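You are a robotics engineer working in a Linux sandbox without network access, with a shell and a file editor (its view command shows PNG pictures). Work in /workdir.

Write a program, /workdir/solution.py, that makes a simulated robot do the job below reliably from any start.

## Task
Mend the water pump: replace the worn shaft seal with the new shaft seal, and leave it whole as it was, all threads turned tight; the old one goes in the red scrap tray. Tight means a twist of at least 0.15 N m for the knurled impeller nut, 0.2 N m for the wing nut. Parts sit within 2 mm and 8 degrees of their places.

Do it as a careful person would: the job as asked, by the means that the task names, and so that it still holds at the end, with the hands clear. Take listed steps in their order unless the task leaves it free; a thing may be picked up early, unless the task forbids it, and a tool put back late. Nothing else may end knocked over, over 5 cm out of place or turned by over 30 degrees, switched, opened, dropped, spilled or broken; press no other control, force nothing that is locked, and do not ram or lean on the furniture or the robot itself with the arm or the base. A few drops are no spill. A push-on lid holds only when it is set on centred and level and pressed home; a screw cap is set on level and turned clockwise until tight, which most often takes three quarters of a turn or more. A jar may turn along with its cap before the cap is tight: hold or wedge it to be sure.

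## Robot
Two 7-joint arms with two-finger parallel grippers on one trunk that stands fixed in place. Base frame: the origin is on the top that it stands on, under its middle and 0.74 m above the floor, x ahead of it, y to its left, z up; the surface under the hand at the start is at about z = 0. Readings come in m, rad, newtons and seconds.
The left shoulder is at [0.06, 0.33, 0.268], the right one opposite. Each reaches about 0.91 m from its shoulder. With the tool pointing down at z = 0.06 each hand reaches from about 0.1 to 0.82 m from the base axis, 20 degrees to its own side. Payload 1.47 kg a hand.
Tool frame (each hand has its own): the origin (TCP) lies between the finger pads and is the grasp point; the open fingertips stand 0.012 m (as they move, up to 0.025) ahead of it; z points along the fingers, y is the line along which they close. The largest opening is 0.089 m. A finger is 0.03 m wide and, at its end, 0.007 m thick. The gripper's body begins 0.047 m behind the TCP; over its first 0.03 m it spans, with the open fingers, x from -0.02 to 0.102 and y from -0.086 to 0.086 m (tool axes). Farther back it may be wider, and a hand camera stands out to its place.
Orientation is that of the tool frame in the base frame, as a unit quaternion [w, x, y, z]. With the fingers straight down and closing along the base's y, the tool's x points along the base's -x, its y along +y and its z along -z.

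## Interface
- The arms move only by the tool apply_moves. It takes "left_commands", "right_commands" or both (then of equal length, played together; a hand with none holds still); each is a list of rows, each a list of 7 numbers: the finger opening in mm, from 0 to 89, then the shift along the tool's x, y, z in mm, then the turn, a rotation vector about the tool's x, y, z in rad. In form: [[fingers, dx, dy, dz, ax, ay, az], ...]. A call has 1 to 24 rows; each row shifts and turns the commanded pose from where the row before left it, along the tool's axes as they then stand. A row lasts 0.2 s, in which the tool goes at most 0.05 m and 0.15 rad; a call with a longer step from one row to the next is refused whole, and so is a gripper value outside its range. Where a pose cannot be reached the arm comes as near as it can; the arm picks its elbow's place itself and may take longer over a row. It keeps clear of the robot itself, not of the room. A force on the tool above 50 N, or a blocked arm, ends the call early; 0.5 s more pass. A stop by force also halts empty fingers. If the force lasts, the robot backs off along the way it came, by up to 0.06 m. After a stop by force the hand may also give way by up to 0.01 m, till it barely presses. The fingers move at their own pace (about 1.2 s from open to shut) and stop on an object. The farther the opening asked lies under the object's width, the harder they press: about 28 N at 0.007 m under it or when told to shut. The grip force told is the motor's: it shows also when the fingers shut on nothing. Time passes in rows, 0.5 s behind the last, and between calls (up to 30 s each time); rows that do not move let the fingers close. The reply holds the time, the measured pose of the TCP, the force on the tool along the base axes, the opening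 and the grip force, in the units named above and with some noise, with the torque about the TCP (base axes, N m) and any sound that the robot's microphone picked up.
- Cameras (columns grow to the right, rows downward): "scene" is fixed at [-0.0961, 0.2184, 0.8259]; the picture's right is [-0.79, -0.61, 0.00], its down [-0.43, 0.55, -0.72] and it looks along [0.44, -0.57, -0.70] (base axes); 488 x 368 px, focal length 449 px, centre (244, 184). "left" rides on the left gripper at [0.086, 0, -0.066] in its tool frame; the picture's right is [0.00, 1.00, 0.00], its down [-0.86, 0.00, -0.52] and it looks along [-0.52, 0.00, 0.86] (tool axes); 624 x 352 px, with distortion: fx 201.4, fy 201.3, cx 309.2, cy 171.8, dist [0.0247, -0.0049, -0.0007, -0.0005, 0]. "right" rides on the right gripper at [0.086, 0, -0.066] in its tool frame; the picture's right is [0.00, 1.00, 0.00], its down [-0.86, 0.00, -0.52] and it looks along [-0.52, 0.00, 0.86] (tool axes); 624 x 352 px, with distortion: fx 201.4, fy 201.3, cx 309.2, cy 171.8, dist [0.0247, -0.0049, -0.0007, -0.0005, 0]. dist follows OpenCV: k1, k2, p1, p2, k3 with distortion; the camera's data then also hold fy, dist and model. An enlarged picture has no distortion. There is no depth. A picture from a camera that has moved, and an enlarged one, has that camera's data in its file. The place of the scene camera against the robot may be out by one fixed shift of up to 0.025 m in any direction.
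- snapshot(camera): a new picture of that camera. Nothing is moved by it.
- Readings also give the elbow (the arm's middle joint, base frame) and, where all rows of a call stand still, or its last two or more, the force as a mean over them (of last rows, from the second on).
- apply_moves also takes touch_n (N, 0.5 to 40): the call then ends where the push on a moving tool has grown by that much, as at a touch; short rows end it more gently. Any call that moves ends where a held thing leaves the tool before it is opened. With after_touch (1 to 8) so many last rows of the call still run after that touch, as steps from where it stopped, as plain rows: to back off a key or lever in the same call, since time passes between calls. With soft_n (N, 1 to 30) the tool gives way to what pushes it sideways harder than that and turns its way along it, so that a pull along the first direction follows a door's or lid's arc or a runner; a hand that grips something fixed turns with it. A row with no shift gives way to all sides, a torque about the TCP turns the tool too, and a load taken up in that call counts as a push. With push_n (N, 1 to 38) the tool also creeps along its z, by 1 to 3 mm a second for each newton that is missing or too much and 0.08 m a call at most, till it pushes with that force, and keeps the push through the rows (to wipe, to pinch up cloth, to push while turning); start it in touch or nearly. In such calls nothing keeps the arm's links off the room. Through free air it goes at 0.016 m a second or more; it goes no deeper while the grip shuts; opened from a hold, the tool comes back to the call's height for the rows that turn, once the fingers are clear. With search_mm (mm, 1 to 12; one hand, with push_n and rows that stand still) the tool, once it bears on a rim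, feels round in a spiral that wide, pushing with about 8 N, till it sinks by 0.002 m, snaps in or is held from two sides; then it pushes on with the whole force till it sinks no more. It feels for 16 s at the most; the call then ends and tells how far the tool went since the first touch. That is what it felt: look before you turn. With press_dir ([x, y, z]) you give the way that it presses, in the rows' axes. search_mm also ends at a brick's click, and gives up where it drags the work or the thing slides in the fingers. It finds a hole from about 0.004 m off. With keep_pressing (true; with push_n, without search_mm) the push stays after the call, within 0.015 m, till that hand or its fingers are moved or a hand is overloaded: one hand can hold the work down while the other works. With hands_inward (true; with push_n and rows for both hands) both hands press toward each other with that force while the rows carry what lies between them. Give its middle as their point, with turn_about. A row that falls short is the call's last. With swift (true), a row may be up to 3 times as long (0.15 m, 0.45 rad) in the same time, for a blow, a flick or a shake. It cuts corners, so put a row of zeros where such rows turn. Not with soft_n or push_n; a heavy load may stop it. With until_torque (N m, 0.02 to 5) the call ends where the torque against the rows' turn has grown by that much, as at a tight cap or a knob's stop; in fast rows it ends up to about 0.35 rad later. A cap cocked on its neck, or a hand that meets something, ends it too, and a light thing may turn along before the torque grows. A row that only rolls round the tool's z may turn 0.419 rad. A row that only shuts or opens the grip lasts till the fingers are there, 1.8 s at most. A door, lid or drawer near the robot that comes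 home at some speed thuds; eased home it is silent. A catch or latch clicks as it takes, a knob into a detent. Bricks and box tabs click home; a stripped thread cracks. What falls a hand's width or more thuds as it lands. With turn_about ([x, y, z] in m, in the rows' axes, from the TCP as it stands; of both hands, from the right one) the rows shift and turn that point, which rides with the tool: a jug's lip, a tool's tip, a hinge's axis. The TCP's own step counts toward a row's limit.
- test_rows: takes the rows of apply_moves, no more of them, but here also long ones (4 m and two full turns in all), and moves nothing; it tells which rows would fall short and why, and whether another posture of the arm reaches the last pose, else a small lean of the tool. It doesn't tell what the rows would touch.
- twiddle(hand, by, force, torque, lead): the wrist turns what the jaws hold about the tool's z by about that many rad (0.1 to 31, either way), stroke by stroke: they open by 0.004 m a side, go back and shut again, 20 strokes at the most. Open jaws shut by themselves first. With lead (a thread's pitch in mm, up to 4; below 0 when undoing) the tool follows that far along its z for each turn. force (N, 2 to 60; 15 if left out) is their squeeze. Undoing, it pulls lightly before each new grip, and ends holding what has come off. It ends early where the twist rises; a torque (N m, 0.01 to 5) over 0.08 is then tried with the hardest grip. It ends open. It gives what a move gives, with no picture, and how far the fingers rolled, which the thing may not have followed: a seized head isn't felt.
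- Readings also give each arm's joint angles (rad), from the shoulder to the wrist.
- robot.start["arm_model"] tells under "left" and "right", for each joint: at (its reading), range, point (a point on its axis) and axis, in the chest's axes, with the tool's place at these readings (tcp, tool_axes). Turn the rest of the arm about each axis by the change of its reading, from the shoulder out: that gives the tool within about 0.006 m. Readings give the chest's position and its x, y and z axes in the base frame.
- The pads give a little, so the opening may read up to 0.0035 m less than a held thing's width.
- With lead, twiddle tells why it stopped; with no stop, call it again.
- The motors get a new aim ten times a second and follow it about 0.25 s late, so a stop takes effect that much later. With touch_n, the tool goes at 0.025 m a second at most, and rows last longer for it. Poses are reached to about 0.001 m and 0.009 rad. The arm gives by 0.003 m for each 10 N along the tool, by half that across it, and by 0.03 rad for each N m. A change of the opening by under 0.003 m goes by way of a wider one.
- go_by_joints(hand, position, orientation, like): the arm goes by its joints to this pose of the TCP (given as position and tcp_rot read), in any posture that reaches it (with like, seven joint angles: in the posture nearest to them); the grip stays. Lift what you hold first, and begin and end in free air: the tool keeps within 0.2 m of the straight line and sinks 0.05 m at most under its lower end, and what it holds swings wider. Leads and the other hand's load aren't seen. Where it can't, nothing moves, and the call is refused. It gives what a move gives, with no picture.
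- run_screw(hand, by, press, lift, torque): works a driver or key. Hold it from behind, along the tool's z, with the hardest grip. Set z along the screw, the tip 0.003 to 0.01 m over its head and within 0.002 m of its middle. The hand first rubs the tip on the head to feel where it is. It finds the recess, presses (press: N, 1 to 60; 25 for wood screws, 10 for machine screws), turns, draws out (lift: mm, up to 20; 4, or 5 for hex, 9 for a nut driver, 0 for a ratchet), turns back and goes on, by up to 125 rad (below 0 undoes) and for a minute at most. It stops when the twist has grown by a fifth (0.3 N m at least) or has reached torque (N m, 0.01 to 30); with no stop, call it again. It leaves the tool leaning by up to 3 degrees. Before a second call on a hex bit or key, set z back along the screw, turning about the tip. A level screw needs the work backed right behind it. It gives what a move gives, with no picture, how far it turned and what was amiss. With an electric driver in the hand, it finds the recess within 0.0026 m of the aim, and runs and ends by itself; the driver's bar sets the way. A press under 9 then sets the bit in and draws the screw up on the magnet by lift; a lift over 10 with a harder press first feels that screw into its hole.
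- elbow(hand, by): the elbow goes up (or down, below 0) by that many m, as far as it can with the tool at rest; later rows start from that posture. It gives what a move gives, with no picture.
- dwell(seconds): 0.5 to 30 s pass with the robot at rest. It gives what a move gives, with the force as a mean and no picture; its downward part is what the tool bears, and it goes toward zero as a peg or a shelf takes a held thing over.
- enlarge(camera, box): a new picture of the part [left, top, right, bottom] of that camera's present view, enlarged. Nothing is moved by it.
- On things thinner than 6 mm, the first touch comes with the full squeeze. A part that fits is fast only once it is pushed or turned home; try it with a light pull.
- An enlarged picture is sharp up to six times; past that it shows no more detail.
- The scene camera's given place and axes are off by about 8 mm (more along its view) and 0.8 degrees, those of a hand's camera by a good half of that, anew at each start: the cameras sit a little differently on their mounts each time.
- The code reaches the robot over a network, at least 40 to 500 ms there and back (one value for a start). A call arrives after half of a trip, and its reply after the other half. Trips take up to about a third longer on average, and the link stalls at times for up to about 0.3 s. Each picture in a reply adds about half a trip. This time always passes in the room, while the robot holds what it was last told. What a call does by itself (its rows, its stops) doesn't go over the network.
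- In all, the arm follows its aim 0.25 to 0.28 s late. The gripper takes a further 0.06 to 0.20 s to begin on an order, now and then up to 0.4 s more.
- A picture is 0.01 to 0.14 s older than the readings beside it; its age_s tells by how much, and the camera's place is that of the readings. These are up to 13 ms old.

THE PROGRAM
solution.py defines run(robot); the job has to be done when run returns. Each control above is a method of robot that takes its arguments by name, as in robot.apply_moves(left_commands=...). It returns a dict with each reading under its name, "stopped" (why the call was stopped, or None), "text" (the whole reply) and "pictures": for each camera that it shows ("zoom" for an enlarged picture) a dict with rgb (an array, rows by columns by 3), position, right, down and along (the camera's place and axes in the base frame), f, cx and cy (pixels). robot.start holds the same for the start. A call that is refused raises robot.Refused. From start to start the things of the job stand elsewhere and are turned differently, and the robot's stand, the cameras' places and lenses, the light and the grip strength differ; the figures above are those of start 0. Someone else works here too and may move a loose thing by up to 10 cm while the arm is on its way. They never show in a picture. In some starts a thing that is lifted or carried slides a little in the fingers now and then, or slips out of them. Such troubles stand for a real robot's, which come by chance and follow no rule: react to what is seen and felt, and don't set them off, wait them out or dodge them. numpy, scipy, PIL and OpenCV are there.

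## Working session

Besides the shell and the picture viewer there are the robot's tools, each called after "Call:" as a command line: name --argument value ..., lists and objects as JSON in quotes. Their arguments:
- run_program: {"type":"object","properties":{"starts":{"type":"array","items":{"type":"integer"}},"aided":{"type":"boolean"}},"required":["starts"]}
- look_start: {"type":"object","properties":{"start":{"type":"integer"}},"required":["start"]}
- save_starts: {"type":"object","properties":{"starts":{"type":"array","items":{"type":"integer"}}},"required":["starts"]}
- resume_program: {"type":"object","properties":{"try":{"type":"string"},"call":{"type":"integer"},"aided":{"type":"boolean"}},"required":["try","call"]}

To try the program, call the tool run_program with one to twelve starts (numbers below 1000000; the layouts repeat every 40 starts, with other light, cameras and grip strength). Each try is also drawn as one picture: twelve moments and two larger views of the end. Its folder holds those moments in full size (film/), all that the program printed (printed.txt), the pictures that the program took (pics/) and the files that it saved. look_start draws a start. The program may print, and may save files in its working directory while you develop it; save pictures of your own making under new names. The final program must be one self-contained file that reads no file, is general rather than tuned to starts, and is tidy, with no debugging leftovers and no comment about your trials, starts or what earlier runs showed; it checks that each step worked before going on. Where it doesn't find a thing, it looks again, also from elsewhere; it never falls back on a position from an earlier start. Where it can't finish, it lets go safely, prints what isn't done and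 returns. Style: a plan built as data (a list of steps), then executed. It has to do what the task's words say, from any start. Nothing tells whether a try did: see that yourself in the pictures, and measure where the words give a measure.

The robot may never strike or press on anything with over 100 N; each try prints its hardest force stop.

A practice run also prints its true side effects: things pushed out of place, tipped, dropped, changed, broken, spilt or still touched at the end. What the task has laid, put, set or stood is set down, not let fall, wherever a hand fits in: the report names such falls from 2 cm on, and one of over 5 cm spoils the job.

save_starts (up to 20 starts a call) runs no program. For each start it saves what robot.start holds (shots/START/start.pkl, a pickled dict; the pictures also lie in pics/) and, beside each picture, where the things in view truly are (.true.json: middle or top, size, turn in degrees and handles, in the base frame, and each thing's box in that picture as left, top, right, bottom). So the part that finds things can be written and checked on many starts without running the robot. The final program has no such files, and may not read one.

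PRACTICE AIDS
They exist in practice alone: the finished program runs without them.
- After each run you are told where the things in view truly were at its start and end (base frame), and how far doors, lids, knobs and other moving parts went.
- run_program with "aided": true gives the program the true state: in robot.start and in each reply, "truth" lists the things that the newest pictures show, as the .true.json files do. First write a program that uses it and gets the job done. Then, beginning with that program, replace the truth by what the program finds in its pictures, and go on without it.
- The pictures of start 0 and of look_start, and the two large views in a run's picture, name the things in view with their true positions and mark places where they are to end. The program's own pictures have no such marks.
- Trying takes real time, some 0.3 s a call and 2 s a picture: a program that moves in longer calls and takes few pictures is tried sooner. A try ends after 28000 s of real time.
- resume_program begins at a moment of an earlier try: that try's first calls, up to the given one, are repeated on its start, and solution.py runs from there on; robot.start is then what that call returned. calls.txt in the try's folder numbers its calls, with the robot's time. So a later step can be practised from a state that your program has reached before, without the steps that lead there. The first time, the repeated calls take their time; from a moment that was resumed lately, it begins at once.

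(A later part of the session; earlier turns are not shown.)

Call:
run_program --starts '[1,32,61,3,7,9,10,16,18,19,20,29]' --aided true

```text
start 1: the program ran to its end; ended at 1121 s after 564 calls; force stops 0; side effects: none; picture: runs/026_start1/film.png
truly, at the start (base frame, m): new shaft seal middle [0.303, -0.021, 0.006], turned -75.0 degrees; pump cover middle [0.203, -0.07, 0.116], turned -90.0 degrees; wing nut middle [0.203, -0.008, 0.12], turned -90.0 degrees; wing nut middle [0.203, -0.132, 0.12], turned -90.0 degrees; red scrap tray top [0.253, -0.206, 0.004], turned -2.0 degrees; leaflet middle [0.449, -0.033, 0.133], turned -95.0 degrees; scrap tray middle [0.253, -0.206, 0.016], turned -2.0 degrees; creased slot liner middle [0.287, -0.492, 0.039], turned -90.0 degrees; creased slot liner middle [0.241, -0.492, 0.039], turned -90.0 degrees; seal card middle [0.163, -0.24, 0.002], turned -90.0 degrees; creased slot liner middle [0.195, -0.492, 0.039], turned -90.0 degrees; water pump body middle [0.208, -0.07, 0.06], turned -90.0 degrees; creased slot liner middle [0.287, -0.548, 0.039], turned -90.0 degrees; creased slot liner middle [0.241, -0.548, 0.039], turned -90.0 degrees; creased slot liner middle [0.149, -0.492, 0.039], turned -90.0 degrees; liner rack middle [0.218, -0.52, 0.015], turned -90.0 degrees
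truly, at the end (base frame, m): new shaft seal middle [0.203, -0.07, 0.082], turned 105.0 degrees; brass impeller middle [0.203, -0.07, 0.096], turned -87.0 degrees; pump cover middle [0.203, -0.07, 0.116], turned -90.0 degrees; knurled impeller nut middle [0.203, -0.07, 0.11], turned 108.0 degrees; wing nut middle [0.203, -0.008, 0.12], turned -87.0 degrees; wing nut middle [0.203, -0.132, 0.12], turned -109.0 degrees; worn shaft seal middle [0.254, -0.207, 0.01], turned 178.0 degrees; red scrap tray top [0.253, -0.206, 0.004], turned -2.0 degrees; water pump body middle [0.208, -0.07, 0.06], turned -90.0 degrees; scrap tray middle [0.253, -0.206, 0.016], turned -2.0 degrees; seal card middle [0.163, -0.24, 0.002], turned -90.0 degrees; leaflet middle [0.449, -0.033, 0.133], turned -95.0 degrees; three-eared end shield middle [0.297, 0.385, 0.014], turned -90.0 degrees; leaflet middle [0.576, 0.57, 0.133], turned -90.0 degrees; ventilator frame middle [0.243, 0.57, 0.033], turned -90.0 degrees; creased slot liner middle [0.195, -0.492, 0.039], turned -90.0 degrees
Trouble: stopped in row 11 (right hand): the held thing left the tool; the commanded pose is now the measured one.
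Trouble: the second wing nut does not go on.
Trouble: there is no room to take the second wing nut.
The new seal is in, the pump is closed and tight, and the worn seal lies in the red tray.

start 32: the program ran to its end; ended at 1068 s after 538 calls; force stops 0; side effects: none; picture: runs/026_start32/film.png
truly, at the start (base frame, m): new shaft seal middle [0.153, -0.2, 0.006], turned -61.0 degrees; pump cover middle [0.253, -0.17, 0.116], turned -90.0 degrees; knurled impeller nut middle [0.253, -0.17, 0.11], turned -90.0 degrees; wing nut middle [0.253, -0.108, 0.12], turned -90.0 degrees; wing nut middle [0.253, -0.232, 0.12], turned -90.0 degrees; red scrap tray top [0.313, -0.374, 0.004], turned 29.0 degrees; creased slot liner middle [0.337, -0.592, 0.039], turned -90.0 degrees; creased slot liner middle [0.291, -0.592, 0.039], turned -90.0 degrees; scrap tray middle [0.313, -0.374, 0.016], turned 29.0 degrees; creased slot liner middle [0.337, -0.648, 0.039], turned -90.0 degrees; water pump body middle [0.258, -0.17, 0.06], turned -90.0 degrees; creased slot liner middle [0.245, -0.592, 0.039], turned -90.0 degrees; creased slot liner middle [0.291, -0.648, 0.039], turned -90.0 degrees; creased slot liner middle [0.199, -0.592, 0.039], turned -90.0 degrees; liner rack middle [0.268, -0.62, 0.015], turned -90.0 degrees; leaflet middle [0.558, -0.184, 0.133], turned -99.0 degrees
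truly, at the end (base frame, m): new shaft seal middle [0.253, -0.17, 0.082], turned -65.0 degrees; pump cover middle [0.253, -0.17, 0.116], turned -90.0 degrees; knurled impeller nut middle [0.253, -0.17, 0.11], turned 34.0 degrees; wing nut middle [0.253, -0.108, 0.12], turned -104.0 degrees; wing nut middle [0.253, -0.232, 0.12], turned 41.0 degrees; worn shaft seal middle [0.311, -0.373, 0.01], turned -152.0 degrees; red scrap tray top [0.313, -0.374, 0.004], turned 29.0 degrees; water pump body middle [0.257, -0.17, 0.06], turned -90.0 degrees; seal card middle [0.213, -0.34, 0.002], turned -90.0 degrees; scrap tray middle [0.313, -0.374, 0.016], turned 29.0 degrees; leaflet middle [0.558, -0.184, 0.133], turned -99.0 degrees; ventilator frame middle [0.293, 0.47, 0.033], turned -90.0 degrees; creased slot liner middle [0.245, -0.592, 0.039], turned -90.0 degrees; creased slot liner middle [0.291, -0.592, 0.039], turned -90.0 degrees; creased slot liner middle [0.199, -0.592, 0.039], turned -90.0 degrees; small wound stator middle [0.233, 0.315, 0.019], turned -90.0 degrees
The new seal is in, the pump is closed and tight, and the worn seal lies in the red tray.

start 61: the program ran to its end; ended at 1014 s after 561 calls; force stops 0; side effects: none; picture: runs/026_start61/film.png
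truly, at the start (base frame, m): new shaft seal middle [0.288, -0.2, 0.006], turned -22.0 degrees; pump cover middle [0.253, -0.12, 0.116], turned -90.0 degrees; wing nut middle [0.253, -0.058, 0.12], turned -90.0 degrees; wing nut middle [0.253, -0.182, 0.12], turned -90.0 degrees; red scrap tray top [0.308, -0.285, 0.004], turned 13.0 degrees; leaflet middle [0.555, 0.018, 0.133], turned -86.0 degrees; creased slot liner middle [0.337, -0.542, 0.039], turned -90.0 degrees; creased slot liner middle [0.291, -0.542, 0.039], turned -90.0 degrees; creased slot liner middle [0.337, -0.598, 0.039], turned -90.0 degrees; creased slot liner middle [0.291, -0.598, 0.039], turned -90.0 degrees; creased slot liner middle [0.245, -0.542, 0.039], turned -90.0 degrees; creased slot liner middle [0.245, -0.598, 0.039], turned -90.0 degrees; water pump body middle [0.258, -0.12, 0.06], turned -90.0 degrees; creased slot liner middle [0.199, -0.542, 0.039], turned -90.0 degrees; liner rack middle [0.268, -0.57, 0.015], turned -90.0 degrees; creased slot liner middle [0.199, -0.598, 0.039], turned -90.0 degrees
truly, at the end (base frame, m): brass impeller middle [0.253, -0.12, 0.096], turned -99.0 degrees; pump cover middle [0.253, -0.12, 0.116], turned -90.0 degrees; knurled impeller nut middle [0.253, -0.12, 0.11], turned 89.0 degrees; wing nut middle [0.253, -0.058, 0.12], turned -98.0 degrees; wing nut middle [0.253, -0.182, 0.12], turned 68.0 degrees; worn shaft seal middle [0.309, -0.285, 0.01], turned -167.0 degrees; red scrap tray top [0.308, -0.285, 0.004], turned 13.0 degrees; water pump body middle [0.257, -0.12, 0.06], turned -90.0 degrees; scrap tray middle [0.308, -0.285, 0.016], turned 13.0 degrees; seal card middle [0.213, -0.29, 0.002], turned -90.0 degrees; ventilator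 frame middle [0.293, 0.52, 0.033], turned -90.0 degrees; small wound stator middle [0.233, 0.365, 0.019], turned -90.0 degrees; three-eared end shield middle [0.347, 0.335, 0.014], turned -90.0 degrees; creased slot liner middle [0.245, -0.542, 0.039], turned -90.0 degrees; creased slot liner middle [0.291, -0.542, 0.039], turned -90.0 degrees; creased slot liner middle [0.199, -0.542, 0.039], turned -90.0 degrees
Trouble: the knurled nut has not caught its thread.
The new seal is in, the pump is closed and tight, and the worn seal lies in the red tray.

start 3: the program ran to its end; ended at 1073 s after 556 calls; force stops 0; side effects: none; picture: runs/026_start3/film.png
truly, at the start (base frame, m): new shaft seal middle [0.263, -0.172, 0.006], turned -42.0 degrees; brass impeller middle [0.203, -0.07, 0.096], turned -90.0 degrees; pump cover middle [0.203, -0.07, 0.116], turned -90.0 degrees; knurled impeller nut middle [0.203, -0.07, 0.11], turned -90.0 degrees; wing nut middle [0.203, -0.008, 0.12], turned -90.0 degrees; wing nut middle [0.203, -0.132, 0.12], turned -90.0 degrees; red scrap tray top [0.278, -0.27, 0.004], turned -90.0 degrees; creased slot liner middle [0.287, -0.492, 0.039], turned -90.0 degrees; creased slot liner middle [0.287, -0.548, 0.039], turned -90.0 degrees; creased slot liner middle [0.241, -0.492, 0.039], turned -90.0 degrees; creased slot liner middle [0.241, -0.548, 0.039], turned -90.0 degrees; creased slot liner middle [0.195, -0.492, 0.039], turned -90.0 degrees; creased slot liner middle [0.195, -0.548, 0.039], turned -90.0 degrees; liner rack middle [0.218, -0.52, 0.015], turned -90.0 degrees; leaflet middle [0.506, -0.012, 0.133], turned -110.0 degrees; water pump body middle [0.208, -0.07, 0.06], turned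 -90.0 degrees
truly, at the end (base frame, m): new shaft seal middle [0.203, -0.07, 0.082], turned -43.0 degrees; brass impeller middle [0.203, -0.07, 0.096], turned -90.0 degrees; pump cover middle [0.203, -0.07, 0.116], turned -90.0 degrees; knurled impeller nut middle [0.203, -0.07, 0.11], turned -51.0 degrees; wing nut middle [0.203, -0.008, 0.12], turned -86.0 degrees; wing nut middle [0.203, -0.132, 0.12], turned -110.0 degrees; worn shaft seal middle [0.279, -0.269, 0.01], turned -89.0 degrees; red scrap tray top [0.278, -0.27, 0.004], turned -90.0 degrees; water pump body middle [0.207, -0.07, 0.06], turned -90.0 degrees; seal card middle [0.163, -0.24, 0.002], turned -90.0 degrees; scrap tray middle [0.278, -0.27, 0.016], turned -90.0 degrees; three-eared end shield middle [0.297, 0.385, 0.014], turned -90.0 degrees; leaflet middle [0.506, -0.012, 0.133], turned -110.0 degrees; small wound stator middle [0.183, 0.415, 0.019], turned -90.0 degrees; ventilator frame middle [0.243, 0.57, 0.033], turned -90.0 degrees; leaflet middle [0.577, 0.57, 0.133], turned -90.0 degrees
Trouble: the knurled nut has not caught its thread.
The new seal is in, the pump is closed and tight, and the worn seal lies in the red tray.

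start 7: the program ran to its end; ended at 1255 s after 596 calls; force stops 0; side effects: none; picture: runs/026_start7/film.png
truly, at the start (base frame, m): new shaft seal middle [0.159, 0.035, 0.006], turned -1.0 degrees; pump cover middle [0.203, -0.07, 0.116], turned -90.0 degrees; knurled impeller nut middle [0.203, -0.07, 0.11], turned -90.0 degrees; wing nut middle [0.203, -0.008, 0.12], turned -90.0 degrees; wing nut middle [0.203, -0.132, 0.12], turned -90.0 degrees; red scrap tray top [0.278, -0.27, 0.004], turned -90.0 degrees; leaflet middle [0.513, -0.034, 0.133], turned -79.0 degrees; creased slot liner middle [0.287, -0.492, 0.039], turned -90.0 degrees; creased slot liner middle [0.241, -0.492, 0.039], turned -90.0 degrees; creased slot liner middle [0.287, -0.548, 0.039], turned -90.0 degrees; scrap tray middle [0.278, -0.27, 0.016], turned -90.0 degrees; creased slot liner middle [0.241, -0.548, 0.039], turned -90.0 degrees; liner rack middle [0.218, -0.52, 0.015], turned -90.0 degrees; water pump body middle [0.208, -0.07, 0.06], turned -90.0 degrees; seal card middle [0.163, -0.24, 0.002], turned -90.0 degrees
truly, at the end (base frame, m): brass impeller middle [0.203, -0.07, 0.096], turned -89.0 degrees; pump cover middle [0.203, -0.07, 0.116], turned -90.0 degrees; knurled impeller nut middle [0.203, -0.07, 0.11], turned 91.0 degrees; wing nut middle [0.203, -0.008, 0.12], turned -86.0 degrees; wing nut middle [0.203, -0.132, 0.12], turned -95.0 degrees; worn shaft seal middle [0.28, -0.268, 0.01], turned -90.0 degrees; red scrap tray top [0.278, -0.27, 0.004], turned -90.0 degrees; water pump body middle [0.207, -0.07, 0.06], turned -90.0 degrees; seal card middle [0.163, -0.24, 0.002], turned -90.0 degrees; scrap tray middle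 [0.278, -0.27, 0.016], turned -90.0 degrees; leaflet middle [0.513, -0.034, 0.133], turned -79.0 degrees; three-eared end shield middle [0.297, 0.385, 0.014], turned -90.0 degrees; leaflet middle [0.577, 0.57, 0.133], turned -90.0 degrees; ventilator frame middle [0.243, 0.57, 0.033], turned -90.0 degrees; creased slot liner middle [0.195, -0.492, 0.039], turned -90.0 degrees; creased slot liner middle [0.241, -0.492, 0.039], turned -90.0 degrees
Trouble: the knurled nut has not caught its thread.
Trouble: the knurled nut has not caught its thread.
Trouble: stopped in row 10 (right hand): the held thing left the tool; the commanded pose is now the measured one.
The new seal is in, the pump is closed and tight, and the worn seal lies in the red tray.

start 9: the program ran to its end; ended at 1044 s after 556 calls; force stops 0; side effects: none; picture: runs/026_start9/film.png
truly, at the start (base frame, m): new shaft seal middle [0.189, -0.308, 0.006], turned -97.0 degrees; pump cover middle [0.203, -0.07, 0.116], turned -90.0 degrees; knurled impeller nut middle [0.203, -0.07, 0.11], turned -90.0 degrees; wing nut middle [0.203, -0.008, 0.12], turned -90.0 degrees; wing nut middle [0.203, -0.132, 0.12], turned -90.0 degrees; red scrap tray top [0.278, -0.27, 0.004], turned -90.0 degrees; creased slot liner middle [0.287, -0.492, 0.039], turned -90.0 degrees; leaflet middle [0.471, 0.007, 0.133], turned -92.0 degrees; creased slot liner middle [0.241, -0.492, 0.039], turned -90.0 degrees; creased slot liner middle [0.287, -0.548, 0.039], turned -90.0 degrees; creased slot liner middle [0.241, -0.548, 0.039], turned -90.0 degrees; scrap tray middle [0.278, -0.27, 0.016], turned -90.0 degrees; liner rack middle [0.218, -0.52, 0.015], turned -90.0 degrees;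 water pump body middle [0.208, -0.07, 0.06], turned -90.0 degrees; seal card middle [0.163, -0.24, 0.002], turned -90.0 degrees; large bare stator middle [0.318, -0.705, 0.033], turned -90.0 degrees
truly, at the end (base frame, m): brass impeller middle [0.203, -0.07, 0.096], turned -90.0 degrees; pump cover middle [0.203, -0.07, 0.116], turned -90.0 degrees; knurled impeller nut middle [0.203, -0.07, 0.11], turned 107.0 degrees; wing nut middle [0.203, -0.008, 0.12], turned -86.0 degrees; wing nut middle [0.203, -0.132, 0.12], turned -97.0 degrees; worn shaft seal middle [0.28, -0.267, 0.01], turned -90.0 degrees; red scrap tray top [0.278, -0.27, 0.004], turned -90.0 degrees; water pump body middle [0.207, -0.07, 0.06], turned -90.0 degrees; seal card middle [0.163, -0.24, 0.002], turned -90.0 degrees; scrap tray middle [0.278, -0.27, 0.016], turned -90.0 degrees; leaflet middle [0.471, 0.007, 0.133], turned -92.0 degrees; three-eared end shield middle [0.297, 0.385, 0.014], turned -90.0 degrees; leaflet middle [0.576, 0.57, 0.133], turned -90.0 degrees; small wound stator middle [0.183, 0.415, 0.019], turned -90.0 degrees; ventilator frame middle [0.243, 0.57, 0.033], turned -90.0 degrees; creased slot liner middle [0.195, -0.492, 0.039], turned -90.0 degrees
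Trouble: the knurled nut has not caught its thread.
The new seal is in, the pump is closed and tight, and the worn seal lies in the red tray.

start 10: the program ran to its end; ended at 1370 s after 678 calls; force stops 0; side effects: none; picture: runs/026_start10/film.png
truly, at the start (base frame, m): new shaft seal middle [0.334, -0.222, 0.006], turned -2.0 degrees; brass impeller middle [0.253, -0.12, 0.096], turned -90.0 degrees; pump cover middle [0.253, -0.12, 0.116], turned -90.0 degrees; knurled impeller nut middle [0.253, -0.12, 0.11], turned -90.0 degrees; wing nut middle [0.253, -0.058, 0.12], turned -90.0 degrees; wing nut middle [0.253, -0.182, 0.12], turned -90.0 degrees; red scrap tray top [0.328, -0.32, 0.004], turned -90.0 degrees; creased slot liner middle [0.337, -0.542, 0.039], turned -90.0 degrees; creased slot liner middle [0.291, -0.542, 0.039], turned -90.0 degrees; creased slot liner middle [0.337, -0.598, 0.039], turned -90.0 degrees; creased slot liner middle [0.291, -0.598, 0.039], turned -90.0 degrees; creased slot liner middle [0.245, -0.542, 0.039], turned -90.0 degrees; creased slot liner middle [0.245, -0.598, 0.039], turned -90.0 degrees; creased slot liner middle [0.199, -0.542, 0.039], turned -90.0 degrees; water pump body middle [0.258, -0.12, 0.06], turned -90.0 degrees; creased slot liner middle [0.199, -0.598, 0.039], turned -90.0 degrees
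truly, at the end (base frame, m): new shaft seal middle [0.253, -0.12, 0.082], turned 179.0 degrees; brass impeller middle [0.253, -0.12, 0.096], turned -90.0 degrees; pump cover middle [0.253, -0.121, 0.116], turned -91.0 degrees; knurled impeller nut middle [0.253, -0.12, 0.11], turned 95.0 degrees; wing nut middle [0.253, -0.058, 0.12], turned -98.0 degrees; wing nut middle [0.253, -0.182, 0.12], turned 68.0 degrees; worn shaft seal middle [0.329, -0.322, 0.01], turned -90.0 degrees; red scrap tray top [0.328, -0.32, 0.004], turned -90.0 degrees; water pump body middle [0.257, -0.12, 0.06], turned -90.0 degrees; seal card middle [0.213, -0.29, 0.002], turned -90.0 degrees; scrap tray middle [0.328, -0.32, 0.016], turned -90.0 degrees; ventilator frame middle [0.293, 0.52, 0.033], turned -90.0 degrees; small wound stator middle [0.233, 0.365, 0.019], turned -90.0 degrees; leaflet middle [0.543, -0.004, 0.133], turned -93.0 degrees; creased slot liner middle [0.245, -0.542, 0.039], turned -90.0 degrees; three-eared end shield middle [0.347, 0.335, 0.014], turned -90.0 degrees
Trouble: the knurled nut has not caught its thread.
Trouble: the knurled nut has not caught its thread.
Trouble: the knurled nut has not caught its thread.
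Trouble: the knurled nut has not caught its thread.
Trouble: the knurled nut has not caught its thread.
The new seal is in, the pump is closed and tight, and the worn seal lies in the red tray.

start 16: the program ran to its end; ended at 998 s after 510 calls; force stops 0; side effects: none; picture: runs/026_start16/film.png
truly, at the start (base frame, m): new shaft seal middle [0.274, 0.047, 0.006], turned 148.0 degrees; pump cover middle [0.203, -0.07, 0.116], turned -90.0 degrees; knurled impeller nut middle [0.203, -0.07, 0.11], turned -90.0 degrees; wing nut middle [0.203, -0.008, 0.12], turned -90.0 degrees; wing nut middle [0.203, -0.132, 0.12], turned -90.0 degrees; red scrap tray top [0.278, -0.27, 0.004], turned -90.0 degrees; leaflet middle [0.494, -0.078, 0.133], turned -75.0 degrees; scrap tray middle [0.278, -0.27, 0.016], turned -90.0 degrees; creased slot liner middle [0.287, -0.492, 0.039], turned -90.0 degrees; creased slot liner middle [0.241, -0.492, 0.039], turned -90.0 degrees; water pump body middle [0.208, -0.07, 0.06], turned -90.0 degrees; creased slot liner middle [0.195, -0.492, 0.039], turned -90.0 degrees; creased slot liner middle [0.287, -0.548, 0.039], turned -90.0 degrees; creased slot liner middle [0.241, -0.548, 0.039], turned -90.0 degrees; seal card middle [0.163, -0.24, 0.002], turned -90.0 degrees; creased slot liner middle [0.195, -0.548, 0.039], turned -90.0 degrees
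truly, at the end (base frame, m): brass impeller middle [0.203, -0.069, 0.096], turned 90.0 degrees; pump cover middle [0.203, -0.07, 0.116], turned -90.0 degrees; knurled impeller nut middle [0.203, -0.07, 0.11], turned 109.0 degrees; wing nut middle [0.203, -0.008, 0.12], turned -102.0 degrees; wing nut middle [0.203, -0.132, 0.12], turned 84.0 degrees; worn shaft seal middle [0.281, -0.27, 0.01], turned -90.0 degrees; red scrap tray top [0.278, -0.27, 0.004], turned -90.0 degrees; water pump body middle [0.208, -0.07, 0.06], turned -90.0 degrees; seal card middle [0.163, -0.24, 0.002], turned -90.0 degrees; scrap tray middle [0.278, -0.27, 0.016], turned -90.0 degrees; leaflet middle [0.494, -0.078, 0.133], turned -75.0 degrees; three-eared end shield middle [0.297, 0.385, 0.014], turned -90.0 degrees; ventilator frame middle [0.243, 0.57, 0.033], turned -90.0 degrees; leaflet middle [0.576, 0.57, 0.133], turned -90.0 degrees; creased slot liner middle [0.195, -0.492, 0.039], turned -90.0 degrees; creased slot liner middle [0.241, -0.492, 0.039], turned -90.0 degrees
The new seal is in, the pump is closed and tight, and the worn seal lies in the red tray.

start 18: the program ran to its end; ended at 1324 s after 718 calls; force stops 0; side effects: none; picture: runs/026_start18/film.png
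truly, at the start (base frame, m): new shaft seal middle [0.231, -0.361, 0.006], turned 3.0 degrees; pump cover middle [0.253, -0.12, 0.116], turned -90.0 degrees; wing nut middle [0.253, -0.058, 0.12], turned -90.0 degrees; wing nut middle [0.253, -0.182, 0.12], turned -90.0 degrees; red scrap tray top [0.328, -0.32, 0.004], turned -90.0 degrees; leaflet middle [0.514, -0.097, 0.133], turned -82.0 degrees; creased slot liner middle [0.337, -0.542, 0.039], turned -90.0 degrees; creased slot liner middle [0.337, -0.598, 0.039], turned -90.0 degrees; creased slot liner middle [0.291, -0.542, 0.039], turned -90.0 degrees; creased slot liner middle [0.291, -0.598, 0.039], turned -90.0 degrees; creased slot liner middle [0.245, -0.542, 0.039], turned -90.0 degrees; creased slot liner middle [0.245, -0.598, 0.039], turned -90.0 degrees; liner rack middle [0.268, -0.57, 0.015], turned -90.0 degrees; water pump body middle [0.258, -0.12, 0.06], turned -90.0 degrees; scrap tray middle [0.328, -0.32, 0.016], turned -90.0 degrees; large bare stator middle [0.368, -0.755, 0.033], turned -90.0 degrees
truly, at the end (base frame, m): brass impeller middle [0.253, -0.12, 0.096], turned -83.0 degrees; pump cover middle [0.253, -0.12, 0.116], turned -90.0 degrees; knurled impeller nut middle [0.253, -0.12, 0.11], turned 89.0 degrees; wing nut middle [0.253, -0.058, 0.12], turned -98.0 degrees; wing nut middle [0.253, -0.182, 0.12], turned 67.0 degrees; worn shaft seal middle [0.329, -0.321, 0.01], turned -90.0 degrees; red scrap tray top [0.328, -0.32, 0.004], turned -90.0 degrees; water pump body middle [0.257, -0.12, 0.06], turned -90.0 degrees; seal card middle [0.213, -0.29, 0.002], turned -90.0 degrees; scrap tray middle [0.328, -0.32, 0.016], turned -90.0 degrees; leaflet middle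 [0.514, -0.097, 0.133], turned -82.0 degrees; ventilator frame middle [0.293, 0.52, 0.033], turned -90.0 degrees; three-eared end shield middle [0.347, 0.335, 0.014], turned -90.0 degrees; creased slot liner middle [0.245, -0.542, 0.039], turned -90.0 degrees; creased slot liner middle [0.291, -0.542, 0.039], turned -90.0 degrees; creased slot liner middle [0.199, -0.542, 0.039], turned -90.0 degrees
Trouble: stopped in row 3 (right hand): the held thing left the tool; the commanded pose is now the measured one.
Trouble: stopped in row 6 (right hand): the held thing left the tool; the commanded pose is now the measured one.
Trouble: the second wing nut does not get to its place.
Trouble: stopped in row 3 (right hand): the held thing left the tool; the commanded pose is now the measured one.
The new seal is in, the pump is closed and tight, and the worn seal lies in the red tray.

start 19: the program ran to its end; ended at 1082 s after 561 calls; force stops 0; side effects: none; picture: runs/026_start19/film.png
truly, at the start (base frame, m): new shaft seal middle [0.106, -0.167, 0.006], turned 142.0 degrees; brass impeller middle [0.203, -0.07, 0.096], turned -90.0 degrees; pump cover middle [0.203, -0.07, 0.116], turned -90.0 degrees; knurled impeller nut middle [0.203, -0.07, 0.11], turned -90.0 degrees; wing nut middle [0.203, -0.008, 0.12], turned -90.0 degrees; wing nut middle [0.203, -0.132, 0.12], turned -90.0 degrees; red scrap tray top [0.284, -0.221, 0.004], turned -86.0 degrees; creased slot liner middle [0.287, -0.492, 0.039], turned -90.0 degrees; creased slot liner middle [0.241, -0.492, 0.039], turned -90.0 degrees; creased slot liner middle [0.287, -0.548, 0.039], turned -90.0 degrees; creased slot liner middle [0.241, -0.548, 0.039], turned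 -90.0 degrees; creased slot liner middle [0.195, -0.492, 0.039], turned -90.0 degrees; water pump body middle [0.208, -0.07, 0.06], turned -90.0 degrees; creased slot liner middle [0.195, -0.548, 0.039], turned -90.0 degrees; liner rack middle [0.218, -0.52, 0.015], turned -90.0 degrees; leaflet middle [0.546, -0.173, 0.133], turned -97.0 degrees
truly, at the end (base frame, m): brass impeller middle [0.203, -0.07, 0.096], turned -92.0 degrees; pump cover middle [0.203, -0.07, 0.116], turned -90.0 degrees; knurled impeller nut middle [0.202, -0.07, 0.11], turned 97.0 degrees; wing nut middle [0.202, -0.008, 0.12], turned -85.0 degrees; wing nut middle [0.203, -0.132, 0.12], turned -96.0 degrees; worn shaft seal middle [0.286, -0.221, 0.01], turned -86.0 degrees; red scrap tray top [0.284, -0.221, 0.004], turned -86.0 degrees; water pump body middle [0.207, -0.07, 0.06], turned -90.0 degrees; scrap tray middle [0.284, -0.221, 0.016], turned -86.0 degrees; seal card middle [0.163, -0.24, 0.002], turned -90.0 degrees; leaflet middle [0.546, -0.173, 0.133], turned -97.0 degrees; three-eared end shield middle [0.297, 0.385, 0.014], turned -90.0 degrees; leaflet middle [0.576, 0.57, 0.133], turned -90.0 degrees; small wound stator middle [0.183, 0.415, 0.019], turned -90.0 degrees; ventilator frame middle [0.243, 0.57, 0.033], turned -90.0 degrees; creased slot liner middle [0.195, -0.492, 0.039], turned -90.0 degrees
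Trouble: the knurled nut has not caught its thread.
The new seal is in, the pump is closed and tight, and the worn seal lies in the red tray.

start 20: the program ran to its end; ended at 1127 s after 610 calls; force stops 0; side effects: none; picture: runs/026_start20/film.png
truly, at the start (base frame, m): new shaft seal middle [0.146, -0.554, 0.006], turned 148.0 degrees; pump cover middle [0.253, -0.32, 0.116], turned -90.0 degrees; knurled impeller nut middle [0.253, -0.32, 0.11], turned -90.0 degrees; wing nut middle [0.253, -0.258, 0.12], turned -90.0 degrees; wing nut middle [0.253, -0.382, 0.12], turned -90.0 degrees; red scrap tray top [0.322, -0.478, 0.004], turned 120.0 degrees; creased slot liner middle [0.199, -0.742, 0.039], turned -90.0 degrees; creased slot liner middle [0.199, -0.798, 0.039], turned -90.0 degrees; creased slot liner middle [0.245, -0.742, 0.039], turned -90.0 degrees; creased slot liner middle [0.245, -0.798, 0.039], turned -90.0 degrees; creased slot liner middle [0.291, -0.742, 0.039], turned -90.0 degrees; fuse cover middle [0.238, 0.075, 0.015], turned -90.0 degrees; creased slot liner middle [0.291, -0.798, 0.039], turned -90.0 degrees; liner rack middle [0.268, -0.77, 0.015], turned -90.0 degrees; three-eared end shield middle [0.347, 0.135, 0.014], turned -90.0 degrees; creased slot liner middle [0.337, -0.742, 0.039], turned -90.0 degrees
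truly, at the end (base frame, m): new shaft seal middle [0.252, -0.32, 0.082], turned 148.0 degrees; pump cover middle [0.253, -0.321, 0.116], turned -90.0 degrees; knurled impeller nut middle [0.252, -0.32, 0.11], turned -46.0 degrees; wing nut middle [0.253, -0.258, 0.12], turned 48.0 degrees; wing nut middle [0.252, -0.382, 0.12], turned 15.0 degrees; worn shaft seal middle [0.32, -0.479, 0.01], turned -61.0 degrees; red scrap tray top [0.322, -0.478, 0.004], turned 120.0 degrees; water pump body middle [0.257, -0.321, 0.06], turned -90.0 degrees; scrap tray middle [0.322, -0.478, 0.016], turned 120.0 degrees; seal card middle [0.213, -0.49, 0.002], turned -90.0 degrees; leaflet middle [0.552, -0.409, 0.133], turned -86.0 degrees; creased slot liner middle [0.245, -0.742, 0.039], turned -90.0 degrees; creased slot liner middle [0.199, -0.742, 0.039], turned -90.0 degrees; ventilator frame middle [0.293, 0.32, 0.033], turned -90.0 degrees
Trouble: stopped in row 8 (right hand): the held thing left the tool; the commanded pose is now the measured one.
Trouble: the fingers did not get the first wing nut.
Trouble: the second wing nut does not go on.
Trouble: there is no room to take the second wing nut.
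The new seal is in, the pump is closed and tight, and the worn seal lies in the red tray.

start 29: the program ran to its end; ended at 953 s after 527 calls; force stops 0; side effects: none; picture: runs/026_start29/film.png
truly, at the start (base frame, m): new shaft seal middle [0.274, -0.012, 0.006], turned 156.0 degrees; pump cover middle [0.253, -0.12, 0.116], turned -90.0 degrees; knurled impeller nut middle [0.253, -0.12, 0.11], turned -90.0 degrees; wing nut middle [0.253, -0.058, 0.12], turned -90.0 degrees; wing nut middle [0.253, -0.182, 0.12], turned -90.0 degrees; red scrap tray top [0.234, -0.378, 0.004], turned -12.0 degrees; leaflet middle [0.533, -0.238, 0.133], turned -92.0 degrees; creased slot liner middle [0.337, -0.542, 0.039], turned -90.0 degrees; creased slot liner middle [0.291, -0.542, 0.039], turned -90.0 degrees; creased slot liner middle [0.337, -0.598, 0.039], turned -90.0 degrees; creased slot liner middle [0.291, -0.598, 0.039], turned -90.0 degrees; water pump body middle [0.258, -0.12, 0.06], turned -90.0 degrees; creased slot liner middle [0.245, -0.542, 0.039], turned -90.0 degrees; creased slot liner middle [0.245, -0.598, 0.039], turned -90.0 degrees; liner rack middle [0.268, -0.57, 0.015], turned -90.0 degrees; scrap tray middle [0.234, -0.378, 0.016], turned -12.0 degrees
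truly, at the end (base frame, m): brass impeller middle [0.253, -0.12, 0.096], turned -90.0 degrees; pump cover middle [0.253, -0.12, 0.116], turned -90.0 degrees; knurled impeller nut middle [0.253, -0.12, 0.11], turned 97.0 degrees; wing nut middle [0.253, -0.058, 0.12], turned -98.0 degrees; wing nut middle [0.253, -0.182, 0.12], turned 67.0 degrees; worn shaft seal middle [0.252, -0.379, 0.01], turned -102.0 degrees; red scrap tray top [0.234, -0.378, 0.004], turned -12.0 degrees; water pump body middle [0.257, -0.12, 0.06], turned -90.0 degrees; seal card middle [0.213, -0.29, 0.002], turned -90.0 degrees; scrap tray middle [0.234, -0.378, 0.016], turned -12.0 degrees; leaflet middle [0.533, -0.238, 0.133], turned -92.0 degrees; ventilator frame middle [0.293, 0.52, 0.033], turned -90.0 degrees; creased slot liner middle [0.245, -0.542, 0.039], turned -90.0 degrees; three-eared end shield middle [0.347, 0.335, 0.014], turned -90.0 degrees; creased slot liner middle [0.291, -0.542, 0.039], turned -90.0 degrees; creased slot liner middle [0.199, -0.542, 0.039], turned -90.0 degrees
The new seal is in, the pump is closed and tight, and the worn seal lies in the red tray.
```

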